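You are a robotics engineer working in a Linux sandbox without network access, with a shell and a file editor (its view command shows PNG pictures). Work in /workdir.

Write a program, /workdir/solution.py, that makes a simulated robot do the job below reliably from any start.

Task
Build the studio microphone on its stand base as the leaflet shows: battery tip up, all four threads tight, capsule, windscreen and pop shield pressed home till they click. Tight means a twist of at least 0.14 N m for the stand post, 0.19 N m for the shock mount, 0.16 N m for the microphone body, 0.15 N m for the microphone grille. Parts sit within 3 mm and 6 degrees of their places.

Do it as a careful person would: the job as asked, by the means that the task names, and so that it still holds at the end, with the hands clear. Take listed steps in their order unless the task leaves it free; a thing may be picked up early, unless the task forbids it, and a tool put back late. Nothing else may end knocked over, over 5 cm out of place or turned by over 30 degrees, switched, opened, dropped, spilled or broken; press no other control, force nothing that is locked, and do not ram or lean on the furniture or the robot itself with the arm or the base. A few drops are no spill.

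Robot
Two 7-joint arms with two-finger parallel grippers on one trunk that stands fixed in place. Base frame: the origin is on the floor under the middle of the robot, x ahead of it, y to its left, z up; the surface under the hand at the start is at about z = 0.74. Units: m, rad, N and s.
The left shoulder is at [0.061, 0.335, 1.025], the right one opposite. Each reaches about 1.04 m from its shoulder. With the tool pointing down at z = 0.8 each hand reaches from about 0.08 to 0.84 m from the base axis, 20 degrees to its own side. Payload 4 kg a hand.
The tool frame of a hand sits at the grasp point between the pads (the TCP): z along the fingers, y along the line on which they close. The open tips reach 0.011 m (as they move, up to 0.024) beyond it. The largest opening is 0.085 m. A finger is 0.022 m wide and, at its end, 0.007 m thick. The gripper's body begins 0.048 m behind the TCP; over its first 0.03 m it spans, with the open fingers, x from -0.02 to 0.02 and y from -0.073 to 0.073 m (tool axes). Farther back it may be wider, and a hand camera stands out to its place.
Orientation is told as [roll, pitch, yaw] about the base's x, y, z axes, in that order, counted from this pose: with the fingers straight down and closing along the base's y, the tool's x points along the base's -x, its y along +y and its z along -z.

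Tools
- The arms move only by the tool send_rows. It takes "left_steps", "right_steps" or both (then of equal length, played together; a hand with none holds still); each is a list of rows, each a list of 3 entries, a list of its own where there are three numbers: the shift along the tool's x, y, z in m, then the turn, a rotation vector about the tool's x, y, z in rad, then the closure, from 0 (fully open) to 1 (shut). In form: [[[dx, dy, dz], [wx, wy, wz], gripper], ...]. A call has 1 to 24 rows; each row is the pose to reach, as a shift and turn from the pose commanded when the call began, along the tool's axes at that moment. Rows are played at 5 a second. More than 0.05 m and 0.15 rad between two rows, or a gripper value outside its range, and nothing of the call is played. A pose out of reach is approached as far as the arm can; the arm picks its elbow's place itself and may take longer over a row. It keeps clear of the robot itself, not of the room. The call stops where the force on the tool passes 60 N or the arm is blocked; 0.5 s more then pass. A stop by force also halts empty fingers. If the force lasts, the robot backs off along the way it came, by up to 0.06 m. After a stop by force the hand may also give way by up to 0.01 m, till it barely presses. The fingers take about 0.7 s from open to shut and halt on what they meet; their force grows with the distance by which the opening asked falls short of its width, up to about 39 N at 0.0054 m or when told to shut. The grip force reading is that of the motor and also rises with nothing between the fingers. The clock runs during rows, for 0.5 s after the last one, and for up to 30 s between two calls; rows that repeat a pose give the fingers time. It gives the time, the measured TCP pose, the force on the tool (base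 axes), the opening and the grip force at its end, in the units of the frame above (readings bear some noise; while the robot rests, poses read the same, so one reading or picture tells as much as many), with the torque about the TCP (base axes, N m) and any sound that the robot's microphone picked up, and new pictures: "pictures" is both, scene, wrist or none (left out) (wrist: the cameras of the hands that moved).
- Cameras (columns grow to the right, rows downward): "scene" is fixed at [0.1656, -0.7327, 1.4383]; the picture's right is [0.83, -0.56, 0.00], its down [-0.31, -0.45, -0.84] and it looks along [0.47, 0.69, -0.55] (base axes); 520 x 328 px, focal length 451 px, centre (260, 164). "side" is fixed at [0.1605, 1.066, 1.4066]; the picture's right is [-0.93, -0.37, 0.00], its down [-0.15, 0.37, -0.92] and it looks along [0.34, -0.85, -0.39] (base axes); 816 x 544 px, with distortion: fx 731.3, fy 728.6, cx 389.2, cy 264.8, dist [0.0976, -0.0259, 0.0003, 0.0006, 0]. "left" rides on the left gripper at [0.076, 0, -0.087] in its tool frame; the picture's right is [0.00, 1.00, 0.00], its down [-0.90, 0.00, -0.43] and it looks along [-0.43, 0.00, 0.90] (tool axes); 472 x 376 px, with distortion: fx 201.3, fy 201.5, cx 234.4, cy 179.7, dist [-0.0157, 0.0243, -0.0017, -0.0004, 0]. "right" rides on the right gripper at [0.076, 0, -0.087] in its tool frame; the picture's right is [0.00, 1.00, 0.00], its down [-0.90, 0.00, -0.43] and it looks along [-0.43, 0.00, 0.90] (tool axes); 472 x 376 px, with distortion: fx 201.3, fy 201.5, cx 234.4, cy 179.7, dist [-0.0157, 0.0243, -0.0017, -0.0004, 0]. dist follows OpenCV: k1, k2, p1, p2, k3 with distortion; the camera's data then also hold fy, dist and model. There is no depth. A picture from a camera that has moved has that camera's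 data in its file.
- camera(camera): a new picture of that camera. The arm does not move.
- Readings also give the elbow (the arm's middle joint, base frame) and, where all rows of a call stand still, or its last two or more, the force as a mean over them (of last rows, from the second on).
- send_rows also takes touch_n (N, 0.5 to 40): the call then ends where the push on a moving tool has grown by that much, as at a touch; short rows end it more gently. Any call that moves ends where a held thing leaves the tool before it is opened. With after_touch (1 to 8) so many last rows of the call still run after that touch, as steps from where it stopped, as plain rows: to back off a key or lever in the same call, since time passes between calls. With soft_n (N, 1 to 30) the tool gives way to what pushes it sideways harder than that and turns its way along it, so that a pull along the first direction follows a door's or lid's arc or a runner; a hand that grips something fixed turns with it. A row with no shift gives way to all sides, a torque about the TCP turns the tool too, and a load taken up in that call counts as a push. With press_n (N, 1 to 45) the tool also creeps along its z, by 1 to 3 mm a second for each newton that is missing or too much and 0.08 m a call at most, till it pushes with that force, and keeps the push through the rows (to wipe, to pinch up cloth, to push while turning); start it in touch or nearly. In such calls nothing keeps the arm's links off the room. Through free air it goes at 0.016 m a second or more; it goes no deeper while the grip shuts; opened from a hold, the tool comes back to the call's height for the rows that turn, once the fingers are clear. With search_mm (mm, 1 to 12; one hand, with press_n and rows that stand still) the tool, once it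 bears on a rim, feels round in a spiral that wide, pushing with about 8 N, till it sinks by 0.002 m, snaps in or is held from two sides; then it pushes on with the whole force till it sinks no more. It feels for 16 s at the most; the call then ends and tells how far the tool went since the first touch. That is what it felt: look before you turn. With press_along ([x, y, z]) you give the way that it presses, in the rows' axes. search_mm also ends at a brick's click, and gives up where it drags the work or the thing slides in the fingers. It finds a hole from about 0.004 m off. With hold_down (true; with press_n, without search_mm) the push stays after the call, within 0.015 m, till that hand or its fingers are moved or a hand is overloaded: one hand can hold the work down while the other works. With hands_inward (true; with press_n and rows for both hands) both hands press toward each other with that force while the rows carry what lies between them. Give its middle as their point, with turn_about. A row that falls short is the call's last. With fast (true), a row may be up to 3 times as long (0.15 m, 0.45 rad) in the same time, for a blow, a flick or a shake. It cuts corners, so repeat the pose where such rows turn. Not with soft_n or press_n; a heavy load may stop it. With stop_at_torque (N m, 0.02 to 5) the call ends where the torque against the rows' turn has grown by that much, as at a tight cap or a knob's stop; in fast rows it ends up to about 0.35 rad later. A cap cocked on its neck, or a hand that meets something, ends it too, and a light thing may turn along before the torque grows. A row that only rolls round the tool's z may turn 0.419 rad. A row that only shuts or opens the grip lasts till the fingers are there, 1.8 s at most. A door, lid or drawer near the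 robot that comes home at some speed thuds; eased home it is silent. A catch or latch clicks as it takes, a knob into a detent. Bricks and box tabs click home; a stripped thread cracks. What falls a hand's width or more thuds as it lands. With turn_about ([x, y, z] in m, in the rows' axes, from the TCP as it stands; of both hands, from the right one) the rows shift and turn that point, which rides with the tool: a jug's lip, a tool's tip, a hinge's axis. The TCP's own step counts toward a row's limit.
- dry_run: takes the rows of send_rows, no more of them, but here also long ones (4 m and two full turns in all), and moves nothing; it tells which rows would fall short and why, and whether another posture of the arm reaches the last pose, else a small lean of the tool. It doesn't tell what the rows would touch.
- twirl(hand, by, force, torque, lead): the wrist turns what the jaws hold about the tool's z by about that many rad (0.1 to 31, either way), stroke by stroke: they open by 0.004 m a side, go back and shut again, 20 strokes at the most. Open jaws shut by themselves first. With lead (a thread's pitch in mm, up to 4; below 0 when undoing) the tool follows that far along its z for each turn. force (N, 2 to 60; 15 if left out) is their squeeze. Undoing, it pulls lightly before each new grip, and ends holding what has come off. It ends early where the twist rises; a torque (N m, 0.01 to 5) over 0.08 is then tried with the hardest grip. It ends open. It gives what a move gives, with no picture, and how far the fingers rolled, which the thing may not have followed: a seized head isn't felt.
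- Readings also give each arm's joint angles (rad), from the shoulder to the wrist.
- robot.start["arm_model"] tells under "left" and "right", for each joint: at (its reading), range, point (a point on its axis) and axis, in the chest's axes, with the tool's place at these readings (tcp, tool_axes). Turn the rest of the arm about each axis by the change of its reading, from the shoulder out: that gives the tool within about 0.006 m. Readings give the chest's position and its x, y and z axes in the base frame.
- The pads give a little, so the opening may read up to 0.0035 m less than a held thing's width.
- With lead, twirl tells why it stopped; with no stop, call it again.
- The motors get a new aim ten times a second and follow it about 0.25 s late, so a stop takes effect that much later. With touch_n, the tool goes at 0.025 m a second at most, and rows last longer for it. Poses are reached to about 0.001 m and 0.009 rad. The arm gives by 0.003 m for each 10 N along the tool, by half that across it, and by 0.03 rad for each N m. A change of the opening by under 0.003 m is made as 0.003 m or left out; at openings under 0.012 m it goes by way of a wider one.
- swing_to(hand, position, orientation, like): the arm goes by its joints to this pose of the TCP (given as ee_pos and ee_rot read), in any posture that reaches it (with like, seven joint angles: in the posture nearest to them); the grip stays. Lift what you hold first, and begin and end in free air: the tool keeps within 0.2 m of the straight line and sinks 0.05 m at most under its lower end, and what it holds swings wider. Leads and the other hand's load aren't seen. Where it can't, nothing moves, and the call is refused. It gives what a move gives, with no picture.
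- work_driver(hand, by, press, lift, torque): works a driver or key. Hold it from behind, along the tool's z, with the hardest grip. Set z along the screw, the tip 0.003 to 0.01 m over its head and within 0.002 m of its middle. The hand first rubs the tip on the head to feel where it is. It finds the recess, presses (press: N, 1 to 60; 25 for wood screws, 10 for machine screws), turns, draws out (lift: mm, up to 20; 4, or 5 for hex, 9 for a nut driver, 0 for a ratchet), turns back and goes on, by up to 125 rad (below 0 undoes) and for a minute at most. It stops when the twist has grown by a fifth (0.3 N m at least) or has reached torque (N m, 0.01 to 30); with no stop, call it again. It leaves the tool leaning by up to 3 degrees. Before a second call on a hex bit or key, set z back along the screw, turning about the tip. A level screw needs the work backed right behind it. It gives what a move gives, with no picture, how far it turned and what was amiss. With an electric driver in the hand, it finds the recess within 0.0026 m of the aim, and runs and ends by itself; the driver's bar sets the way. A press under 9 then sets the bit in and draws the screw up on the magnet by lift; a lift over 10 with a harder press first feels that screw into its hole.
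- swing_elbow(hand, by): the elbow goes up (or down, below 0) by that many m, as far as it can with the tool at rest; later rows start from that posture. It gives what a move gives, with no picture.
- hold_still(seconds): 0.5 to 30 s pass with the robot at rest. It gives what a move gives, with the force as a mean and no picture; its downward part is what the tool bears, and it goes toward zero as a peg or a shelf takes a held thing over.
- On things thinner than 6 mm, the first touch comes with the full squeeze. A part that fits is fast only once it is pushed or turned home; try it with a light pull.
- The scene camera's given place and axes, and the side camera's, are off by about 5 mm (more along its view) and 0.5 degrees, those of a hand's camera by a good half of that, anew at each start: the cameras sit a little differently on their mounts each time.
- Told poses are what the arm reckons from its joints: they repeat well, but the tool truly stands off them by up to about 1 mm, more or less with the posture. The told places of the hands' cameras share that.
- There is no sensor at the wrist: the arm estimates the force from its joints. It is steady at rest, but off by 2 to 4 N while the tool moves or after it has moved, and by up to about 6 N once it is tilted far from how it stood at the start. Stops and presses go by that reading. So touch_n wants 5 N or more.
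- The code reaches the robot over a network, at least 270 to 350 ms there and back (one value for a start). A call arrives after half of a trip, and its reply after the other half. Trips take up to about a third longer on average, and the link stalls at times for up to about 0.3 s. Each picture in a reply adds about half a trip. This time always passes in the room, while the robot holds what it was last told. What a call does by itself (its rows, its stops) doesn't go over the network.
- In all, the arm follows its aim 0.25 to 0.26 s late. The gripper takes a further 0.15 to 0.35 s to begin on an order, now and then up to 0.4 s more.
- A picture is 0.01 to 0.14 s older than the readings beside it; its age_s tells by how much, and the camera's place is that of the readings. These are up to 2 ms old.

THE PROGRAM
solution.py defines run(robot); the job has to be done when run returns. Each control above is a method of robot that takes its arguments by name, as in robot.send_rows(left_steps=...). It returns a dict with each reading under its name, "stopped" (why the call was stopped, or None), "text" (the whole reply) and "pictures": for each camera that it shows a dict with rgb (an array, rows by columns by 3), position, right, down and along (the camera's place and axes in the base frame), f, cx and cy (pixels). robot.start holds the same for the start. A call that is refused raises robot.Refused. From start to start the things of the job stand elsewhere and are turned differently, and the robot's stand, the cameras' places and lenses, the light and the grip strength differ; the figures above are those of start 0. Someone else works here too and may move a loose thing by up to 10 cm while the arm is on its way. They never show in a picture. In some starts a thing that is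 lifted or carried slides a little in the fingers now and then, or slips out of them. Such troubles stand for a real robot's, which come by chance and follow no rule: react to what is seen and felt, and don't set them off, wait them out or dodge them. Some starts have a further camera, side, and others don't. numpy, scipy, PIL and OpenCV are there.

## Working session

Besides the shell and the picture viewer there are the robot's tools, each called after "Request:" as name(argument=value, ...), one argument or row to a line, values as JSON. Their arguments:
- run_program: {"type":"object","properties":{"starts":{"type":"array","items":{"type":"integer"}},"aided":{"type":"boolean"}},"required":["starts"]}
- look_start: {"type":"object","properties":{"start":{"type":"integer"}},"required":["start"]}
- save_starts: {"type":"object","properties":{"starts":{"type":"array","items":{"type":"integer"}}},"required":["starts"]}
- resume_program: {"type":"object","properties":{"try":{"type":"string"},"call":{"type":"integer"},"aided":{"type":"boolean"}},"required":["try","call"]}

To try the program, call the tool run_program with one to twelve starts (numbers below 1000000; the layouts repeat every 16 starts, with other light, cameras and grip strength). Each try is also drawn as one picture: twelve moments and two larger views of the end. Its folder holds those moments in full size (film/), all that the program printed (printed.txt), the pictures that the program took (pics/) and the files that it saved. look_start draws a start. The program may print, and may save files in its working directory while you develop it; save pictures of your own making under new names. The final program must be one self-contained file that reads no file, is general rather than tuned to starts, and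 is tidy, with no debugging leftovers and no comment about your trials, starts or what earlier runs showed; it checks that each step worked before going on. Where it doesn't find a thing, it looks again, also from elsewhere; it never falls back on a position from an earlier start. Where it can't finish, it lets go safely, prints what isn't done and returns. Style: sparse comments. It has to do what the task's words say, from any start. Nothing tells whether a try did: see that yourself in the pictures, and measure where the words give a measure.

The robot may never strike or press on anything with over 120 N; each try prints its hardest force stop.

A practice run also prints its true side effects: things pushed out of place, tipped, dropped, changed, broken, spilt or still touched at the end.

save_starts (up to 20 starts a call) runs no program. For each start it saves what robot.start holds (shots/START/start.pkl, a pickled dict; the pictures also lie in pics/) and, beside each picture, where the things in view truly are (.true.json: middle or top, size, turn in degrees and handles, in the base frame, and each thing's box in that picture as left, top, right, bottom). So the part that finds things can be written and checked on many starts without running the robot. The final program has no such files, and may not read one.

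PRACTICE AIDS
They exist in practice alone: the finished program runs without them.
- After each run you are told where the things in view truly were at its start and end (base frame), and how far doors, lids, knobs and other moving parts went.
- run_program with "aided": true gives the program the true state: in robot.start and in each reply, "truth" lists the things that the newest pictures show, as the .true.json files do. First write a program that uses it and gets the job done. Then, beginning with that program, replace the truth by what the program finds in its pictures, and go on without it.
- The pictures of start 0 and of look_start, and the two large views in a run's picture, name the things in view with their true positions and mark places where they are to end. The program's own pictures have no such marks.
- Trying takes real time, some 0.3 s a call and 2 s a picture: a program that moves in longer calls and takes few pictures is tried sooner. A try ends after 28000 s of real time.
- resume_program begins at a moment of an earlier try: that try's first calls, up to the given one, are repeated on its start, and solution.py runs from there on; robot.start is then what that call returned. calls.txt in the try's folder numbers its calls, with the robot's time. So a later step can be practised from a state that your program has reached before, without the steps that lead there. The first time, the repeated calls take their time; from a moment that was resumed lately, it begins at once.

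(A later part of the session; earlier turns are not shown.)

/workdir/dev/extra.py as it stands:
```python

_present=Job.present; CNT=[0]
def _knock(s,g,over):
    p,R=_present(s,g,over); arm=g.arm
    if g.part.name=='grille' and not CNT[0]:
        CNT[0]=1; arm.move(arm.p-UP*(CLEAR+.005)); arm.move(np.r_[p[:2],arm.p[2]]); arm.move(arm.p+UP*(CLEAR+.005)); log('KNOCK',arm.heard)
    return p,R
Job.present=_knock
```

Request:
resume_program(
  try="031_start39",
  call=303,
  aided=true,
)

```text
start 39: the program ran to its end; ended at 2075 s after 329 calls; force stops 0; side effects: none; picture: runs/035_start39/film.png
truly, at the start (base frame, m): stand base middle [0.579, -0.103, 0.768], turned -4.0 degrees; microphone battery middle [0.753, 0.016, 0.777], turned 77.0 degrees; stand post middle [0.629, -0.261, 0.763], turned 99.0 degrees; shock mount middle [0.584, 0.136, 0.769], turned 48.0 degrees; microphone body middle [0.768, -0.178, 0.774], turned -150.0 degrees; microphone capsule middle [0.793, -0.052, 0.765], turned 1.0 degrees; microphone grille middle [0.494, -0.459, 0.762], turned 63.0 degrees; foam windscreen middle [0.751, -0.321, 0.779], turned -134.0 degrees; pop shield middle [0.695, 0.119, 0.861], turned -90.0 degrees; tuner box middle [0.483, -0.578, 0.749], turned -3.0 degrees
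truly, at the end (base frame, m): stand base middle [0.466, -0.117, 0.758], turned 41.0 degrees; microphone battery middle [0.466, -0.117, 0.892], turned 74.0 degrees; stand post middle [0.466, -0.117, 0.792], turned 144.0 degrees; shock mount middle [0.466, -0.117, 0.825], turned 44.0 degrees; microphone body middle [0.466, -0.117, 0.864], turned -75.0 degrees; microphone capsule middle [0.466, -0.117, 0.92], turned -174.0 degrees; microphone grille middle [0.466, -0.117, 0.923], turned -5.0 degrees; foam windscreen middle [0.466, -0.117, 0.934], turned -133.0 degrees; pop shield middle [0.501, -0.158, 0.865], turned 40.0 degrees; patch bay middle [0.636, 0.595, 0.766], turned -90.0 degrees; tuner box middle [0.483, -0.578, 0.749], turned -3.0 degrees; album middle [0.598, -0.605, 0.748], turned -95.0 degrees; mailer left inner wall middle [0.463, -0.676, 0.741], turned to 0.0 degrees (shut 90.0, open 0.0); mailer left wall top middle [0.463, -0.71, 0.741], turned to 0.0 degrees (shut 90.0, open 0.0); plectrum tin middle [0.378, -0.58, 0.748], turned -84.0 degrees; mailer left back ear middle [0.56, -0.75, 0.741], turned to 0.0 degrees (shut 90.0, open 0.0)
truly, parts that move: mailer left inner wall turns from 90 (shut) to 0 (open) degrees: 0 at the start, 0 to 0 on the way, 0 at the end; mailer left wall top turns from 90 (shut) to 0 (open) degrees: 0 at the start, 0 to 0 on the way, 0 at the end; mailer left back ear turns from 90 (shut) to 0 (open) degrees: 0 at the start, 0 to 0 on the way, 0 at the end; mailer left outer wall turns from 90 (shut) to 0 (open) degrees: 0 at the start, 0 to 0 on the way, 0 at the end
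the grille did not go in
the capsule has come off
```

```bash
cd /workdir; cut -c1-190 runs/035_start39/log.txt | sed -n 1,120p
```

```text
303    0 == step capsule
308 1125 tower at (465.9 -119.3 758.0) tilt 0 err (-0.1 -1.3 0.0) dtilt 0 dyaw -2.6
311 1135 review 1 capsule at (793.0 -54.1 765.2) tilt 90 err (0.0 -2.1 0.2) dtilt 0 q 2.2 
315 1148 review 2 capsule at (793.0 -54.1 765.2) tilt 90 err (0.0 -2.1 0.2) dtilt 0 q 1.9 
316 1152 pick capsule r L a90 lean 30 m12 w34
328 1184     touch at +9.6 F [1.6 1.8 0.4]
331 1190 set capsule (635.5 -71.6 765.1)
335 1204 review 1 capsule at (620.8 -65.9 765.2) tilt 90 err (0.8 -1.9 0.2) dtilt 0 q 2.7 
337 1209 review 2 capsule at (620.5 -66.1 765.2) tilt 90 err (0.5 -2.1 0.2) dtilt -0 q 2.9 
338 1214 pick capsule r S a62 lean 28 m12 w26
349 1240     touch at +7.6 F [-0.9 -1.3  0.6]
352 1246 set capsule (620.8 -63.1 752.0)
354 1253 review 1 capsule at (621.8 -64.1 769.0) tilt 0 err (1.8 -2.1 0.0) dtilt 0 q 2.5 
356 1261 review 2 capsule at (621.8 -63.6 769.0) tilt 0 err (1.8 -1.6 0.0) dtilt 0 q 2.6 
357 1267 pick capsule r F a0 lean 0 m12 w26
370 1293 hold  (-0.2 0.1 0.2) dtilt 0
373 1304     touch at +4.9 F [ 0.3  1.4 -0.6]
379 1316     touch at +6.9 F [-0.3  0.1  0.3]
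380 1319     send_rows ['heard: snap']
380 1319     press 25.2 (466.9 -118.7 960.0) [-3.4 -0.6 24.6]
382 1322     touch at +6.0 F [ 0.2 -0.4  0.7]
384 1326 felt (-1.0)
384 1326 == step grille
389 1338 tower at (465.9 -119.3 758.0) tilt 0 err (-0.1 -1.3 0.0) dtilt 0 dyaw 1.5
392 1347 review 1 grille at (493.1 -460.0 761.4) tilt 90 err (-0.9 -1.0 -0.6) dtilt -1 q 2.4 
394 1352 review 2 grille at (492.9 -460.5 761.4) tilt 90 err (-1.1 -1.5 -0.6) dtilt -1 q 2.6 
395 1356 pick grille r S a62 lean 28 m12 w43
405 1381     touch at +8.9 F [ 2.   0.  -1.5]
408 1386 set grille (620.4 -103.1 752.0)
411 1400 review 1 grille at (620.6 -105.9 780.0) tilt 0 err (-0.4 -3.9 0.0) dtilt 0 q 2.5 
415 1417 review 2 grille at (621.4 -103.9 780.0) tilt 0 err (0.4 -1.9 0.0) dtilt 0 q 2.5 
416 1427 pick grille r F a0 lean 0 m12 w43
428 1452 hold  (-0.3 -0.9 0.4) dtilt 0
431 1458     send_rows ['heard: pop, thud']
431 1458 KNOCK heard: pop, thud
437 1474     touch at +7.0 F [ 1.8 -1.1 -0.9]
438 1479 PRINT the grille did not go in
440 1487     touch at +9.2 F [0.3 0.8 0.1]
443 1492 set grille (620.4 -103.1 752.0)
443 1492 == step grille
443 1492 PRINT the capsule has come off
443 1492 survey for: ['capsule']
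466 1547 tower at (465.9 -119.1 758.0) tilt 0 err (-0.1 -2.1 0.0) dtilt 0 dyaw 0.4
470 1564 review 1 capsule at (389.2 30.5 753.2) tilt 90 err (-0.8 0.5 0.2) dtilt -0 q 3.0 
472 1570 review 2 capsule at (389.5 30.5 753.2) tilt 90 err (-0.5 0.5 0.2) dtilt 0 q 3.1 
473 1574 pick capsule l S a62 lean 31 m12 w26
484 1601     touch at +9.5 F [-1.7  1.  -0.2]
487 1606 set capsule (472.0 58.4 740.0)
491 1620 review 1 capsule at (473.0 56.4 757.0) tilt 0 err (-0.0 -2.6 0.0) dtilt 0 q 2.6 
493 1625 review 2 capsule at (473.0 56.4 757.0) tilt 0 err (-0.0 -2.6 0.0) dtilt 0 q 2.6 
494 1631 pick capsule r F a0 lean 0 m12 w26
507 1658 hold  (-0.4 0.4 -0.2) dtilt 0
511 1670     touch at +4.8 F [1.6 2.6 0.1]
517 1682     touch at +7.2 F [ 1.6  0.4 -0.6]
518 1685     send_rows ['heard: snap']
518 1685     press 25.2 (466.2 -119.0 959.8) [-4.6 -2.4 24.5]
520 1687     touch at +5.8 F [0.5 0.3 0.1]
522 1691 felt (-1.2)
522 1691 == step grille
527 1704 tower at (465.9 -119.1 758.0) tilt 0 err (-0.1 -2.1 0.0) dtilt 0 dyaw -1.8
530 1716 review 1 grille at (620.6 -104.1 780.0) tilt 0 err (-0.4 -3.1 0.0) dtilt 0 q 2.7 
532 1729 review 2 grille at (620.6 -104.1 780.0) tilt 0 err (-0.4 -3.1 0.0) dtilt 0 q 2.8 
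533 1738 pick grille r F a0 lean 0 m12 w43
545 1762 hold  (-0.2 -0.5 0.2) dtilt -0
551 1780     touch at +6.9 F [0.8 0.2 0.9]
552 1832     twirl 12.6 None [0.07, 0.1, 0.13] []
553 1874     twirl 6.0 the twist at the wrist rose to the torque asked for [0.09, 0.09, 0.21] []
559 1885     touch at +5.9 F [ 0.2 -0.6  0.3]
561 1889 felt (-1.1)
561 1889 == step windscreen
566 1903 tower at (465.9 -119.1 758.0) tilt 0 err (-0.1 -2.1 0.0) dtilt 0 dyaw -1.5
569 1914 review 1 windscreen at (749.5 -322.3 779.5) tilt 0 err (-1.5 -1.3 0.5) dtilt 0 q 3.6 
571 1918 review 2 windscreen at (750.0 -322.3 779.5) tilt 0 err (-1.0 -1.3 0.5) dtilt 0 q 3.6 
572 1923 pick windscreen r F a0 lean 0 m12 w57
578 1934     gap 49.9 F [ 1.1  0.1 -0.1]
581 1942     gap 49.9 F [ 1.3 -0.8 -0.5]
585 1950 hold  (0.1 -1.1 0.0) dtilt 0
591 1968     send_rows ['heard: snap']
591 1968     touch at +2.9 F [ 0.2  1.2 -2.4]
597 1980     touch at +6.3 F [ 1.6  0.1 -0.5]
599 1984 felt (-0.7)
599 1984 == step pop shield
604 1997 tower at (466.1 -119.1 758.0) tilt 0 err (0.1 -2.1 0.0) dtilt 0 dyaw -2.9
606 2003 review 1 pop shield at (697.2 115.3 861.0) tilt 1 err (5.2 -3.7 -0.0) dtilt -3 q 1.4 
608 2007 review 2 pop shield at (695.2 116.8 860.9) tilt 2 err (3.2 -2.2 -0.1) dtilt -2 q 1.3 
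609 2010 pick pop shield r F a45 lean 47 m12 w18
620 2037 hold  (-2.0 2.2 -0.2) dtilt -2
625 2049     touch at +22.4 F [ 1.   0.2 -2.4]
626 2057     send_rows ['the right tool went since the first touch: [0.0011, 0.0031, -0.016]', 'stopped in row 2 (right hand): it sank and bears again, or is held from two sides']
626 2057     press 9 (504.9 -165.0 811.6) [1.  1.  0.7]
626 2057 feel_in True (-1.9 2.4 2.5)
627 2060     send_rows ['heard: snap']
627 2060     press 30 (505.2 -163.8 809.0) [-6.4 -2.9 30.2]
632 2074 end real 518 cpu 102
```

```bash
cd /workdir; mv dev/extra.py dev/extra_knock.py; cat src/5_arm.py src/6_plan.py
```

```text
# ---------------------------------------------------------------- arms

LOAD_SHIFTED = "left the tool"


def path(corners, R0, R1, stride, turned=(0, 1), winding=0):
    """Rows of poses along the corners, with a rest at each; turned is the share of the way from
    R0 to R1 at each corner. The tool's z swings the short way, and the tool rolls about it."""
    tilt = swing(R0[:, 2], R1[:, 2])
    rest = (turn(tilt) @ R0).T @ R1
    roll = np.arctan2(rest[1, 0], rest[0, 0]) + 2 * np.pi * winding
    keys, rows = np.c_[corners, turned], []
    for start, end in zip(keys, keys[1:]):
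        angle = (end[3] - start[3]) * np.hypot(norm(tilt), roll)
        count = int(np.ceil(max(norm(end[:3] - start[:3]) / stride, angle / 0.1)))
        rows += [*np.linspace(start, end, count + 1)[1:], end]
    rows = np.array(rows)
    return rows[:, :3], rolled(turn(rows[:, 3:] * tilt) @ R0, rows[:, 3] * roll)


class Arm:
    def __init__(self, robot, hand):
        self.robot, self.hand, self.side = robot, hand, SIDES[hand]
        model, chest = robot.start["arm_model"][hand], np.array(robot.start["chest position"])
        self.zero, self.limits = np.array(model["at"]), np.array(model["range"]).T
        self.pivots, self.axes = np.array(model["point"]) + chest, unit(np.array(model["axis"]))
        self.tcp = np.array(model["tcp"]) + chest
        self.tool = Rotation.from_matrix(np.array(model["tool_axes"]).T).as_matrix()
        self.correction, self.calibrated = np.zeros(6), False
        self.closure, self.heard = 0.0, ""
        self.load = None
        self.read(robot.start)

    def read(self, reply):
        self.p = np.array(reply[f"{self.hand}_ee_pos"])
        self.R = Rotation.from_euler("xyz", reply[f"{self.hand}_ee_rot"]).as_matrix() @ TOOL_DOWN
        self.q = np.array(reply[f"{self.hand}_joint angles"])
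        self.gap = reply[f"{self.hand}_finger_gap"]
        self.stopped = reply.get("stopped") or ""
        self.listen(reply)
        if self.load:
            self.load.follow()

    def listen(self, reply):
        self.heard += " ".join(line for line in reply["text"].splitlines() if line.startswith("heard"))

    def kinematics(self, q):
        """Tool poses, Jacobians and the joints' places for a batch of joint angles."""
        R, shift = np.tile(np.eye(3), (len(q), 1, 1)), np.zeros((len(q), 3))
        pivots, axes = np.empty((2, len(q), 7, 3))
        for i in range(7):
            pivots[:, i], axes[:, i] = R @ self.pivots[i] + shift, R @ self.axes[i]
            R = R @ turn(np.outer(q[:, i] - self.zero[i], self.axes[i]))
            shift = pivots[:, i] - R @ self.pivots[i]
        p = R @ self.tcp + shift
        jacobian = np.concatenate([np.cross(axes, p[:, None] - pivots), 0.3 * axes], axis=2)
        return p, R @ self.tool, jacobian.transpose(0, 2, 1), pivots

    def solve(self, p, R, near=None, rounds=25):
        """Joint angles for a batch of poses, and their strain: 0 easy, over 1 out of reach."""
        if near is None:
            way = p - 0.3 * R[:, :, 2] - self.pivots[1]
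            q = np.tile([0, 0.5, 0, 1.5, 0, 1.1, 0], (len(p), 1))
            q[:, 0] = self.axes[0, 2] * np.arctan2(way[:, 1], way[:, 0])
            rest = self.kinematics(q)[1].transpose(0, 2, 1) @ R
            q[:, 6] = np.arctan2(rest[:, 1, 0], rest[:, 0, 0]) * (self.axes[6] @ self.tool[:, 2])
        else:
            q = np.broadcast_to(near, (len(p), 7)).copy()
        low, high = self.limits - [[0] * 6 + [9], [0] * 6 + [-9]]
        for _ in range(rounds):
            at, axes, jacobian, _ = self.kinematics(q)
            error = np.c_[p - at, 0.3 * Rotation.from_matrix(R @ axes.transpose(0, 2, 1)).as_rotvec()]
            transposed = jacobian.transpose(0, 2, 1)
            inverse = transposed @ np.linalg.inv(jacobian @ transposed + 2e-4 * np.eye(6))
            wish = (0.3 * (np.clip(q, low + 0.5, high - 0.5) - q) - q * [0, 0, 0.1, 0, 0, 0, 0])
            step = wish + (inverse @ (error[..., None] - jacobian @ wish[..., None]))[..., 0]
            q = np.clip(q + step / np.maximum(1, np.abs(step).max(axis=1) / 0.4)[:, None], low, high)
        if near is None:
            q[:, 6] = (q[:, 6] + np.pi) % (2 * np.pi) - np.pi
        room = np.c_[q - self.limits[0], self.limits[1] - q, 1.6 - q[:, 0], q[:, 3] - 0.25, q[:, 5] - 0.05]
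        strain = np.maximum(0, 1 - room / 0.45) ** 2 * 1.7
        return q, strain.max(axis=1) + np.maximum(0, norm(error) - 0.002) / 0.003

    def upright(self, p, roll):
        """The tool's axes when it points down at p, rolled from the middle of the wrist's range."""
        return rolled(frame(-UP, p - self.pivots[1]), roll)

    def forearm(self, q):
        """Spheres along the lower forearm, for a batch of joint angles."""
        pivots = self.kinematics(q)[3]
        centres = pivots[:, 5:6] + (pivots[:, 3:4] - pivots[:, 5:6]) * np.linspace(0, 0.45, 4)[:, None]
        return np.pad(centres, ((0, 0), (0, 0), (0, 1)), constant_values=0.06)

    def play(self, ps, Rs, **options):
        """Send the tool through these poses; False if a call was stopped."""
        for first in range(0, len(ps), 24):
            shifts = (ps[first:first + 24] - self.p) @ self.R
            turns = Rotation.from_matrix(self.R.T @ Rs[first:first + 24]).as_rotvec()
            rows = [[s, t, self.closure] for s, t in zip(shifts.tolist(), turns.tolist())]
            self.read(self.robot.send_rows(**{f"{self.hand}_steps": rows}, **options))
            if self.stopped:
                return False
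        return True

    def move(self, p, R=None, stride=0.02, **options):
        """Go straight to a pose, also if the load shifts; False if something else stops the tool."""
        R = self.R if R is None else R
        while not self.play(*path([self.p, p], self.R, R, stride), **options):
            if LOAD_SHIFTED not in self.stopped:
                return False
        return True

    def mend_posture(self):
        """The arm lets its elbow sink, or begins with its shoulder turned round; the plans count
        on the elbow being up."""
        q = self.solve(self.p[None], self.R[None])[0][0]
        if self.p[2] > 1.0 and not self.load and abs(q[0] - self.q[0]) > 1.0:
            angles = Rotation.from_matrix(self.R @ TOOL_DOWN).as_euler("xyz")
            with suppress(self.robot.Refused):
                self.read(self.robot.swing_to(hand=self.hand, position=self.p.tolist(),
                                              orientation=angles.tolist(), like=q.tolist()))
        wanted, now = self.kinematics(np.array([q, self.q]))[3][:, 3, 2]
        if wanted - now > 0.015:
            self.read(self.robot.swing_elbow(hand=self.hand, by=float(wanted - now)))

    def settle_at(self, p, R):
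        for _ in range(3):
            if norm(p - self.p) > 0.0004 or norm(R - self.R).max() > 0.004:
                self.move(p, R)

    def grip(self, gap):
        self.closure = float(np.clip(1 - gap / WIDEST, 0, 1))
        self.play(self.p[None], self.R[None])

    def press(self, force, seconds, **options):
        rows = int(5 * seconds)
        self.play(np.tile(self.p, (rows, 1)), np.tile(self.R, (rows, 1, 1)), press_n=force,
                  press_along=(-UP @ self.R).tolist(), **options)


# ---------------------------------------------------------------- planning

FITTER = "right"
SOCKET_HEADING = np.radians(-50)
STAND_OFF = 0.07
SAG = 0.025  # how far a part may slide down in the fingers
FIT, STAND, LAY, SHIFT = range(4)
PROGRESS_COST = np.array([0.0, 1.5, 4.0, 6.5])
SLANTS = 15, 30, 45, 55, 62, 68, 80, 90, 105, 120, 130, 145, 180


class Grasp:
    """A pose of a tool on a part; offset and attitude are the part's pose in the tool's axes."""

    def __init__(self, arm, part, p, R, width, opening, use):
        self.arm, self.part, self.width, self.opening, self.use = arm, part, width, opening, use
        self.soft = part.name == "windscreen"
        self.fix(p, R)

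    def fix(self, p, R):
        self.p, self.R = p, R
        self.offset, self.attitude = (self.part.p - p) @ R, R.T @ self.part.R

    def holds(self):
        """Whether the fingers stand as far apart as the part would keep them."""
        return max(self.width / 3, self.width - 0.008 * (1 + self.soft)) < self.arm.gap < self.width + 0.004

    def follow(self):
        """Move the part along with the hand, unless the fingers have lost it."""
        arm, part = self.arm, self.part
        if arm.gap < self.width and not self.holds():
            arm.load = part.p = None
            raise Slipped(f"the {part.name} slipped out of the fingers")
        part.p, part.R = arm.p + arm.R @ self.offset, arm.R @ self.attitude

    @property
    def before(self):
        return self.p - STAND_OFF * self.R[:, 2]

    def holding(self, p, R):
        """The tool's poses that bring the part to p and R."""
        axes = R @ self.attitude.T
        return p - axes @ self.offset, axes


def crowding(distance, scale):
    return 4 * np.exp(-np.maximum(distance, -5 * scale) / scale)


def grips(part):
    """Ways to hold the part, in its own axes: fingertips, tool axes, width, use and cost."""
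    width, top, levels = part.grip
    slant, level, depth, around = (rows := grid(SLANTS, levels, [0, 5, 12], ROUND, [width])).T[:4]
    cost = 0.8 - depth / 24 + np.abs(level - levels[:1]) / 20 + 0.3 * (slant == 68)
    if part.name == "base":
        rows = np.concatenate([grid([lean], [top + lean / 6], [0], ROUND, [width], [STAND], [lean / 8])
                               for lean in (0, 15, 30)])
    elif part.name == "pop shield":
        leans = [62, 75, 90, 105, 118]
        rows = np.r_[np.c_[rows, np.full(len(rows), FIT), cost][(np.abs(slant - 55) < 15) & (around == 180)],
                     grid(leans, [26, 38, 50], [2], [180], [width], [LAY], [1]),
                     grid(leans, NECK_LEVELS, [2], [180], [NECK_WIDTH], [LAY], [1])]
    else:
        rows = np.r_[grid([0], [top], [0], ROUND, [width], [FIT, STAND], [0]),
                     np.c_[rows, np.digitize(slant, [0, 70, 160]), cost]]
    slant, level, depth, around, width, use, cost = rows.T
    slant, radial = np.radians(slant)[:, None], heading(np.radians(around))
    along, closing = -np.cos(slant) * UP - np.sin(slant) * radial, np.cross(UP, radial)
    tips = (UP * level[:, None] + along * depth[:, None]) / 1000
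    ways = [np.c_[tips, along, closing * flip, width / 1000, use, cost] for flip in (1, -1)]
    if part.round:
        around, flip, depth, aside = grid(np.radians(ROUND), [1, -1], [0.001, 0.004, 0.009], [0, -1, 1]).T
        along = heading(around)
        tips = UP * part.length / 2 + along * depth[:, None] + np.cross(UP, along) * 0.007 * aside[:, None]
        by_ends = np.tile([part.length, LAY], (len(tips), 1))
        ways.append(np.c_[tips, along, flip[:, None] * UP, by_ends, 1 + np.abs(aside) + (depth < 0.004)])
    tips, along, closing, rest = np.split(np.concatenate(ways), [3, 6, 9], axis=1)
    use = rest[:, 1].astype(int)
    return tips, frame(along, np.cross(closing, along)), rest[:, 0], use, rest[:, 2] + PROGRESS_COST[use]


def plan_grasp(scene, arms, part, failed=()):
    """The best grasp that brings the part nearer to being fitted, or None."""
    tips, R, width, use, cost = grips(part)
    R, tips = part.R @ R, placed(tips, part.p, part.R)
    p = tips - R[:, :, 2] * tip_reach(width)[:, None]
    lean = angle_between(R[:, :, 2], -UP)
    closed = placed_spheres(hand_spheres(width), p, R)
    cost += crowding(scene.headroom(closed) + 0.001, 0.001) + 0.5 * lean ** 2
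    cost += crowding((part.distance(closed[:, -len(PALM):, :3]) - PALM[:, 3]).min(axis=1), 0.003)
    if part.round:
        cost[(use == FIT) & (not scene.stands(part))] = np.inf
    for grasp in failed:
        cost += 3 * np.exp(-norm(p - grasp.p) / 0.02 - norm(R - grasp.R).max(axis=1) / 0.5)
    index, margin = grid(np.flatnonzero((cost < 12) & (lean < 1.22)), [0.004, 0.007, 0.012]).T
    p, R, width, use, cost = (values[index.astype(int)] for values in (p, R, width, use, cost))
    opening = np.minimum(width + 2 * margin, WIDEST)
    hand = placed_spheres(hand_spheres(opening), p, R)
    sweep = [hand - np.pad(R[:, None, :, 2] * back, ((0, 0), (0, 0), (0, 1)))
             for back in (0, 0.006, 0.013, 0.026, 0.045, STAND_OFF)]
    sweep += [placed_spheres(hand_spheres(gap), p + shift, R)
              for gap, shift in ((width, 0), (width, 0.025 * UP), (WIDEST, -STAND_OFF * R[:, :, 2]))]
    cost += crowding(np.min([scene.clearance(spheres, part) for spheres in sweep], axis=0), 0.004)
    cost += crowding(np.min([scene.headroom(spheres) for spheres in sweep[:3]], axis=0) + 0.001, 0.001)
    cost += crowding((opening - width) / 2, 0.002)

    options = []
    short = np.argsort(cost)[:500]
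    for arm in arms.values():
        q, strain = arm.solve(p[short], R[short])
        strain = np.maximum(strain, arm.solve(p[short] - STAND_OFF * R[short, :, 2], R[short], q, 6)[1])
        strain[scene.clearance(arm.forearm(q)) < 0.01] = np.inf
        strain[(use[short] == FIT) & (arm.hand != FITTER) & part.round] = np.inf
        away = norm(p[short] - STAND_OFF * R[short, :, 2] - arm.p) + 0.05 * norm(R[short] - arm.R).max(axis=1)
        total = cost[short] + strain + 0.4 * np.minimum(away / 0.05, 1) + 0.3 * (arm.hand != FITTER)
        options += [(total[k], Grasp(arm, part, p[i], R[i], width[i], opening[i], use[i]))
                    for k, i in enumerate(short) if strain[k] < 1]
    hopeless = set()
    for total, grasp in sorted(options, key=lambda option: option[0]):
        kind = grasp.arm, grasp.use, *np.round(part.axis @ np.c_[grasp.R, grasp.p], 3)
        if total < 16 and kind not in hopeless:
            if can_fit(scene, grasp) if grasp.use == FIT else plan_place(scene, arms, grasp):
                return grasp
            if part.round and grasp.use != FIT:
                hopeless.add(kind)
    return None


def can_fit(scene, grasp):
    """Whether the hand can centre the part by a crosswise grip, and bring it to its seat."""
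    part, arm = grasp.part, grasp.arm
    if not part.round:
        p, R = grasp.holding(*scene.seat(part))
        return np.isfinite(ease(scene, arm, p[None], R[None], grasp.width + 0.006, part)[0])
    R = rolled(grasp.R, np.linspace(0, np.pi / 2, 7))
    p = np.tile(grasp.p, (7, 1))
    spheres = placed_spheres(hand_spheres(grasp.opening), p, R)
    return scene.clearance(spheres, part).min() > 0.006 and arm.solve(p, R)[1].max() < 0.7


def ease(scene, arm, p, R, gap, part):
    """The cost of coming to each of these poses along the tool's z; infinite where it can't be."""
    hand = hand_spheres(gap)
    q, strain = arm.solve(p, R)
    free = scene.clearance(arm.forearm(q), part)
    for spheres, shift in ((hand, 0), (hand, 0.05 * UP), (hand_spheres(WIDEST), -STAND_OFF * R[:, :, 2])):
        free = np.minimum(free, scene.clearance(placed_spheres(spheres, p + shift, R), part))
        strain = np.maximum(strain, arm.solve(p + shift, R, q, 5)[1])
    fine = (strain < 0.9) & (free > 0.008) & (scene.headroom(placed_spheres(hand, p, R)) > 0.002)
    return np.where(fine, crowding(free, 0.008) + 2 * strain, np.inf)


def plan_side_view(scene, grasp):
    """A pose of the tool that shows the part from another side than the way in to the grasp."""
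    aside = heading(np.radians([90, 135, 180, 225, 270])) @ grasp.R.T
    p = grasp.before + np.concatenate([0.11 * aside + UP * rise for rise in (0.01, 0.06, 0.12)])
    R = np.tile(grasp.R, (len(p), 1, 1))
    cost = sum(ease(scene, grasp.arm, at, R, WIDEST, None) for at in (p, (p + grasp.before) / 2))
    cost += 8 * p[:, 2] + norm(p - grasp.arm.p)
    return p[cost.argmin()] if np.isfinite(cost.min()) else grasp.before + 0.04 * UP, grasp.R


def plan_place(scene, arms, grasp):
    """Where to set the grasped part down in the open, as its (p, R), or None."""
    part, mat, gap = grasp.part, scene.mat, min(grasp.width + 0.02, WIDEST)
    lay = grasp.use == LAY or part.name == "pop shield"
    if part is scene.base:
        spots = placed(grid([-0.125, -0.105], np.arange(-0.24, 0.2, 0.02), [0]), mat.p, mat.R)
        turns = turn(UP * SOCKET_HEADING)[None]
        cost = 6 * np.abs(spots[:, 1] + 0.04)
    else:
        rows = [-0.14, -0.1, -0.06, 0.05, 0.08, 0.11, 0.14]
        spots = placed(grid(rows, np.arange(-0.2, 0.21, 0.04), [0]), mat.p, mat.R)
        posture = TOOL_DOWN if grasp.use == SHIFT else np.eye(3)
        if lay:
            posture = frame(-grasp.attitude[2] * [1, 1, 0], UP).T
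        turns = turn(UP * np.radians(ROUND)[:, None]) @ posture
        to_base = norm(spots - scene.base.p)
        cost = (2 * norm(spots - part.p) + 2 * to_base + 30 * np.maximum(0.15 - to_base, 0)
                + 0.5 * (mat.height(spots) < MAT) + 10 * np.maximum(spots[:, 0] - 0.6, 0))
    spots[:, 2] = mat.height(spots)
    room = scene.clearance(np.c_[spots + 0.02 * UP, np.full(len(spots), part.radius)][:, None], part)
    cost += np.where(room > 0.02, crowding(room, 0.02), np.inf)
    spot, way = grid(np.argsort(cost)[:16], range(len(turns))).T
    R = turns[way]
    p = spots[spot] - R[:, :, 2] * [1, 1, 0] * part.length / 2
    p[:, 2] -= (R[:, 2] @ part.skin.T).min(axis=1)
    if part.name == "pop shield":
        hand = placed_spheres(hand_spheres(gap), *grasp.holding(p, R))
        p[:, 2] += np.maximum(0, 0.003 - scene.headroom(hand))
    at, axes = grasp.holding(p, R)
    cost = cost[spot] + ease(scene, grasp.arm, at, axes, gap, part) + 0.15 * norm(axes - grasp.R).max(axis=1)
    if lay:
        top, skin = R[:, :, 2], placed(part.skin, p, R)
        grip = p + top * part.grip[2][0] / 1000 + 0.03 * unit(UP + 0.55 * top)
        cost += ease(scene, arms[FITTER], grip, frame(-UP - 0.55 * top, top), gap + 0.012, part)
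        room = scene.clearance(np.pad(skin, ((0, 0), (0, 0), (0, 1))), part)
        cost[(room < 0.015) | (np.ptp(mat.height(skin), axis=1) > 0)] = np.inf
    best = cost.argmin()
    return (p[best], R[best]) if np.isfinite(cost[best]) else None


def ways(start, end, low):
    """Corners of routes, and how far the tool has turned at each: first those up, across and
    down, the short or low ones foremost; then detours drawn at random."""
    def in_order(routes):
        def cost(route):
            corners, turned = route
            length = norm(np.diff(corners, axis=0)).sum()
            return length + 3 * low * corners[:, 2].max() + abs(turned[2] - 0.5) / 8
        return sorted(routes, key=cost)

    sideways, plain = unit(np.cross(end - start + [1e-6, 0, 0], UP)), []
    for rise, aside, arch, turned in grid(np.arange(0, 0.34, 0.03), [0, 0.1, -0.1, 0.2, -0.2],
                                          [0, 0.08], [0.5, 0, 1]):
        level = min(start[2], end[2]) + rise
        first, last = (p + UP * max(level - p[2], 0) for p in (start, end))
        middle = (first + last) / 2 + aside * sideways + arch * UP
        plain.append((np.array([start, first, middle, last, end]), [0, 0, turned, 1, 1]))
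    random, detours = np.random.default_rng(0), []
    for spread in np.linspace(0.02, 0.12, 800):
        first, middle, last = random.normal(spread * UP, spread, (3, 3))
        corners = [start, start + first, (start + first + end + last + middle) / 2, end + last, end]
        detours.append((np.array(corners), [0, *np.sort(np.clip(random.uniform(-0.5, 1.5, 3), 0, 1)), 1]))
    return in_order(plain) + in_order(detours)


def too_close(free, ps, margin):
    """By how much rows lack the margin; near its ends a route need do little better than they."""
    wanted = np.minimum(*(free[end] + 0.15 * norm(ps - ps[end]) for end in (0, -1)))
    return max(0, (np.minimum(wanted, margin) - free).max()) / (0.75 * margin)


def plan_route(scene, arm, p, R):
    """Rows that take the tool to p and R, clear of things and within the joints' ranges."""
    spheres, held, margin = hand_spheres(arm.gap), None, 0.025
    if arm.load:
        held, margin = arm.load.part, 0.015
        skin = placed(held.skin[::3], arm.load.offset, arm.load.attitude)
        spheres = np.r_[spheres, np.pad(skin, ((0, 0), (0, 1)))]
    q = arm.solve(np.array([arm.p, p]), np.array([arm.R, R]))[0]
    q[0, 6] += 2 * np.pi * np.round((arm.q[6] - q[0, 6]) / (2 * np.pi))
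    ps, Rs = path([arm.p, p], arm.R, R, 0.05)
    rolls = np.unwrap(np.r_[q[0, 6], arm.solve(ps, Rs)[0][:, 6]])
    winding = np.round((q[1, 6] - rolls[-1]) / (2 * np.pi) * (arm.axes[6] @ arm.tool[:, 2]))
    best, least = None, 1.0
    for corners, turned in ways(arm.p, p, bool(held)):
        ps, Rs = path(corners, arm.R, R, 0.025 if held else 0.04, turned, winding)
        fault = 0
        if scene.mat:
            shapes = placed_spheres(spheres, ps, Rs)
            free = np.minimum(scene.clearance(shapes, held), scene.headroom(shapes) - 0.008)
            fault = too_close(free, ps, margin)
            if held and fault < least:
                sagging = shapes[:, -len(skin):] - [0, 0, SAG, 0]
                fault += min(0.5, too_close(scene.clearance(sagging, held), ps, margin))
        if fault < least:
            q, strain = arm.solve(ps, Rs, rounds=15)
            fault += 2 * max(0, strain.max() - max(0.6, strain[0], strain[-1]))
            fault += bool(scene.mat and scene.clearance(arm.forearm(q), held).min() < -0.005)
        if fault < least - 0.1:
            best, least = (ps, Rs), fault
        if least < 0.2:
            break
    if best is None:
        raise NoWay(f"the {arm.hand} arm finds no way")
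    return best
```

```bash
cd /workdir; cat src/3_vision.py; cut -c1-140 src/2_colours.py
```

```text
PALM_ROW = 285
EDGE_BLUR = 1.0


class View:
    """A wrist picture, undistorted, with the odds of each material at each pixel."""

    def __init__(self, picture, correction, gap):
        self.focal = np.array([picture["f"], picture.get("fy", picture["f"])])
        self.centre = np.array([picture["cx"], picture["cy"]]) - 0.5
        self.told_p = np.array(picture["position"])
        self.told_R = np.column_stack([picture["right"], picture["down"], picture["along"]])
        matrix = np.eye(3)
        matrix[:2] = np.column_stack([np.diag(self.focal), self.centre])
        lens = np.array(picture.get("dist", [0.0] * 5))
        rgb = np.ascontiguousarray(picture["rgb"], dtype=np.uint8)
        self.size = np.array(rgb.shape[1::-1])
        seen = cv2.undistort(np.full(rgb.shape[:2], 255, np.uint8), matrix, lens)
        seen[PALM_ROW:] = 0
        self.p, self.R = CAMERA_PLACE, frame(CAMERA_ALONG, [0, 1, 0])
        for finger in hand_spheres(gap)[:-len(PALM), :3].reshape(2, -1, 3):
            outline = cv2.convexHull(self.project(finger).astype(np.int32))
            cv2.polylines(cv2.fillConvexPoly(seen, outline, 0), [outline], True, 0, 14)
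        self.seen = seen == 255
        self.aim(correction)
        logs = np.log(cv2.undistort(rgb, matrix, lens).astype(np.float32) + 8)
        green = logs[..., 1]
        chroma = cv2.GaussianBlur(logs @ LOG_COLOUR_AXES.T, (0, 0), 0.7)
        grain = cv2.GaussianBlur(np.abs(green - cv2.GaussianBlur(green, (0, 0), 1.5)), (0, 0), 1.5)
        self.colour = np.dstack([chroma, green, np.log(grain + 0.02)])

    def aim(self, correction):
        """Place the camera, given its shift and turn from where it is told to be."""
        self.p = self.told_p + self.told_R @ correction[:3]
        self.R = self.told_R @ turn(correction[3:])

    def project(self, points):
        local = (points - self.p) @ self.R
        return local[..., :2] / np.maximum(local[..., 2:], 1e-3) * self.focal + self.centre

    def sample(self, image, points):
        """The image's values where the points appear, and which of them are seen at all."""
        pixels = np.rint(self.project(points)).astype(int)
        inside = np.clip(pixels, 0, self.size - 1)
        at = inside[:, 1], inside[:, 0]
        return image[at], self.seen[at] & (inside == pixels).all(axis=1)

    def classify(self, mat):
        pixels = grid(np.arange(self.size[1]), np.arange(self.size[0]))[:, ::-1]
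        rays = np.c_[(pixels - self.centre) / self.focal, np.ones(len(pixels))] @ self.R.T
        self.ground = mat.backdrop(self.p, rays).reshape(self.seen.shape)
        self.balance()
        mean, spread = COLOURS[:, 3:7], COLOURS[:, 7:]
        x = self.colour.reshape(-1, 4)
        log_density = (x ** 2 @ (-0.5 / spread ** 2).T + x @ (mean / spread ** 2).T
                       - np.sum(0.5 * (mean / spread) ** 2 + np.log(spread), axis=1))
        density = np.exp(log_density - log_density.max(axis=1, keepdims=True))
        density *= np.where(self.ground.reshape(-1, 1) == WOOD, COLOURS[:, 1], COLOURS[:, 2])
        odds = density @ (COLOURS[:, :1] == np.arange(MIRROR + 1)) + 1e-12
        odds /= odds.sum(axis=1, keepdims=True)
        odds[:, [GREY, BLACK]] = odds[:, [GREY, BLACK]] @ [[1, 0.4], [0.2, 1]]
        # The side of upright metal mostly mirrors what it stands on.
        odds[:, MIRROR] = (0.3 * odds[:, [*METALS, GREY, BLACK, MESH]].sum(axis=1)
                           + 0.7 * odds[:, [WOOD, TEAL]].sum(axis=1))
        self.odds = np.log(odds + 0.02).astype(np.float32).reshape(*self.seen.shape, -1)

    def balance(self):
        offsets = np.concatenate([self.colour[self.seen & (self.ground == material)][::7, :3] - usual
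                                  for material, usual in GROUND_COLOURS.items()])
        if len(offsets) > 100:
            cast = np.median(offsets, axis=0)
            for reach in (0.25, 0.12):
                cast = np.median(offsets[norm(offsets[:, :2] - cast[:2]) <= reach], axis=0)
            self.colour[..., :3] -= np.nan_to_num(cast)

    def paint(self, thing, p, R, margin=0):
        """For each pose: a window of the picture, and 1 + the material expected in it or 0."""
        pixels = self.project(placed(thing.corners, p, R))
        counts = np.diff(thing.cuts)
        centres = np.add.reduceat(pixels, thing.cuts[:-1], axis=1) / counts[:, None]
        pixels -= EDGE_BLUR * unit(pixels - np.repeat(centres, counts, axis=1))
        low = np.clip(pixels.min(axis=1) - margin, 0, self.size).astype(int)
        high = np.clip(pixels.max(axis=1) + margin + 2, 0, self.size).astype(int)
        fixed = np.rint(np.clip(pixels - low[:, None], -2000, 2000) * 16).astype(np.int32)
        level = np.sum((self.p - p) * R[:, :, 2], axis=1)
        orders = np.argsort(-np.abs(thing.levels - level[:, None]), axis=1)
        for (u0, v0), (u1, v1), corners, order, up in zip(low, high, fixed, orders, R[:, 2, 2]):
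            labels = np.zeros((v1 - v0, u1 - u0), np.uint8)
            for i in order if labels.size else ():
                outline, material = corners[thing.cuts[i]:thing.cuts[i + 1]], thing.pieces[i].material
                if material in METALS and abs(up) > 0.8:
                    cv2.fillConvexPoly(labels, cv2.convexHull(outline), 1 + MIRROR, shift=4)
                    outline = outline.reshape(2, -1, 2)[int(up > 0)]
                cv2.fillConvexPoly(labels, cv2.convexHull(outline), 1 + material, shift=4)
            yield (slice(v0, v1), slice(u0, u1)), labels


class Mat:
    """The mat, with the leaflet that leans on it and the clutter beside it."""

    clutter = None

    def __init__(self, views):
        cells = grid(np.arange(0.25, 1.0, 0.004), np.arange(-0.7, 0.7, 0.004), [MAT])
        votes = np.zeros(len(cells))
        samples = [view.sample(view.colour[..., :2] @ [1, 0.5], cells) for view in views]
        wood = np.percentile(np.concatenate([warmth[seen] for warmth, seen in samples]), 65)
        for warmth, seen in samples:
            votes += seen * ((warmth < wood - 0.48) * 1.0 - (warmth > wood - 0.25))
        cells, votes = cells[votes != 0], np.sign(votes[votes != 0])
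        near = cells[(votes > 0) & (cells[:, 0] > 0.38)]
        if len(near) < 1500:
            raise Trouble("the mat was not found")
        guess = np.array([np.percentile(near[:, 0], 10), np.median(near[:, 1]), 0.0])

        def agreement(change):
            x, y, yaw = guess + change
            self.p, self.R = np.array([x, y, MAT]), turn(UP * yaw)
            return votes @ np.clip(0.5 - self.outside(self.local(cells)) / 0.004, 0, 1)

        best, _ = climb(lambda changes: np.array([agreement(c) for c in changes]),
                        [0.02, 0.02, 0.04], 5)
        agreement(best)
        self.leaflet_normal = np.array([-np.cos(LEAFLET_LEAN), 0, np.sin(LEAFLET_LEAN)])

    def local(self, points):
        return (points - self.p) @ self.R

    def cells(self):
        return placed(grid(*DESK_CELLS, [0]), self.p, self.R)

    def from_clutter(self, local):
        if self.clutter is None:
            return np.ones(local.shape[:-1])
        row, column = (np.clip(np.rint((local[..., i] - cells[0]) / CELL), 0, len(cells) - 1).astype(int)
                       for i, cells in enumerate(DESK_CELLS))
        return np.maximum(self.clutter[row, column], local[..., 2] - CLUTTER_TOP)

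    @staticmethod
    def outside(local):
        return np.maximum(-local[..., 0], np.abs(local[..., 1]) - MAT_HALF_WIDTH)

    def height(self, points):
        return np.where(self.outside(self.local(points)) < 0.001, MAT, DESK)

    def before_leaflet(self, local):
        return (local - [LEAFLET_FOOT, 0, 0]) @ self.leaflet_normal

    def backdrop(self, origin, rays):
        """The material that each ray meets where no part is in the way."""
        origin, rays = self.local(origin), rays @ self.R
        hits = origin + rays * (origin[2] / np.maximum(-rays[:, 2:], 1e-6))
        ground = np.where(self.outside(hits) < 0, TEAL, WOOD)
        ground[(hits[:, 0] < DESK_EDGE) | (hits[:, 0] > WALL) | (np.abs(hits[:, 1]) > 0.65)] = UNKNOWN
        ground[self.from_clutter(hits) < 0.012] = UNKNOWN
        closing = np.maximum(-rays @ self.leaflet_normal, 1e-6)
        hits = origin + rays * (self.before_leaflet(origin) / closing)[:, None]
        ground[(np.abs(hits[:, 1]) < LEAFLET_HALF_WIDTH) & (np.abs(hits[:, 2] - 0.135) < 0.135)] = PAPER
        return ground


# ---------------------------------------------------------------- pictures

# Log colours as warmth, tint, lightness and grain, once the wood and the mat in a picture are
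# brought to GROUND_COLOURS. Each row is a Gaussian of one material: its weight before wood and
# before anything else (metal mirrors what it stands on), four means and four spreads.
COLOURS = np.array([
    [UNKNOWN, 0.05, 0.05, 0.10, 0.00, 4.4, -2.2, 0.600, 0.400, 0.90, 1.00],
    [WOOD, 0.81, 0.81, 0.40, -0.03, 4.9, -3.3, 0.039, 0.018, 0.16, 0.31],
    [WOOD, 0.19, 0.19, 0.36, -0.03, 4.6, -2.3, 0.083, 0.024, 0.29, 0.67],
    [TEAL, 0.94, 0.94, -0.11, -0.16, 4.6, -3.4, 0.025, 0.019, 0.16, 0.34],
    [TEAL, 0.06, 0.06, -0.09, -0.14, 4.4, -2.3, 0.034, 0.024, 0.30, 0.77],
    [PAPER, 0.84, 0.84, 0.08, -0.04, 5.2, -3.1, 0.027, 0.017, 0.16, 0.68],
    [PAPER, 0.16, 0.16, 0.10, -0.04, 4.3, -2.1, 0.057, 0.027, 0.46, 0.62],
    [GREY, 1.00, 1.00, 0.03, -0.02, 4.2, -3.2, 0.029, 0.019, 0.16, 0.56],
    [BLACK, 0.71, 0.57, 0.08, -0.02, 3.8, -2.7, 0.067, 0.030, 0.26, 0.64],
    [BLACK, 0.29, 0.43, 0.13, -0.04, 3.4, -1.8, 0.150, 0.055, 0.48, 0.52],
    [CORD, 1.00, 1.00, 0.31, 0.37, 3.2, -1.3, 0.135, 0.199, 0.54, 0.44],
    [STEEL, 0.60, 0.36, 0.13, -0.04, 4.6, -2.5, 0.094, 0.024, 0.22, 0.55],
    [STEEL, 0.39, 0.45, 0.00, -0.02, 5.1, -1.9, 0.053, 0.020, 0.26, 0.56],
    [STEEL, 0.01, 0.19, -0.05, -0.13, 4.3, -2.5, 0.064, 0.040, 0.20, 0.56],
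    [BRASS, 0.61, 0.68, 0.33, -0.08, 4.8, -2.7, 0.069, 0.023, 0.25, 0.52],
    [BRASS, 0.38, 0.16, 0.20, -0.08, 5.4, -2.3, 0.063, 0.026, 0.18, 0.49],
    [BRASS, 0.01, 0.16, 0.18, -0.16, 4.3, -2.7, 0.076, 0.034, 0.20, 0.50],
    [GOLD, 0.58, 0.75, 0.92, -0.31, 4.4, -2.3, 0.245, 0.084, 0.30, 0.48],
    [GOLD, 0.42, 0.25, 0.57, -0.18, 5.0, -2.0, 0.186, 0.057, 0.37, 0.38],
    [WHITE, 0.76, 0.78, 0.10, -0.04, 5.2, -2.6, 0.038, 0.018, 0.17, 0.57],
    [WHITE, 0.24, 0.22, 0.16, -0.06, 4.8, -2.5, 0.063, 0.026, 0.20, 0.41],
    [GREEN, 1.00, 1.00, 0.13, -0.54, 4.0, -2.4, 0.201, 0.153, 0.22, 0.47],
    [MESH, 0.31, 0.98, 0.02, -0.03, 4.6, -2.4, 0.036, 0.024, 0.30, 0.58],
    [MESH, 0.69, 0.02, 0.20, -0.01, 4.3, -2.5, 0.099, 0.019, 0.23, 0.63],
    [FOAM, 0.69, 0.41, 0.81, 0.30, 4.5, -3.3, 0.040, 0.019, 0.14, 0.42],
    [FOAM, 0.31, 0.59, 0.82, 0.28, 4.0, -2.8, 0.122, 0.028, 0.28, 0.60],
])
GROUND_COLOURS = {WOOD: (0.42, -0.035, 4.9), TEAL: (-0.11, -0.155, 4.69)}
LOG_COLOUR_AXES = np.array([[0.5, 0.37, -0.87], [0.87, -1.37, 0.5]], np.float32)
```

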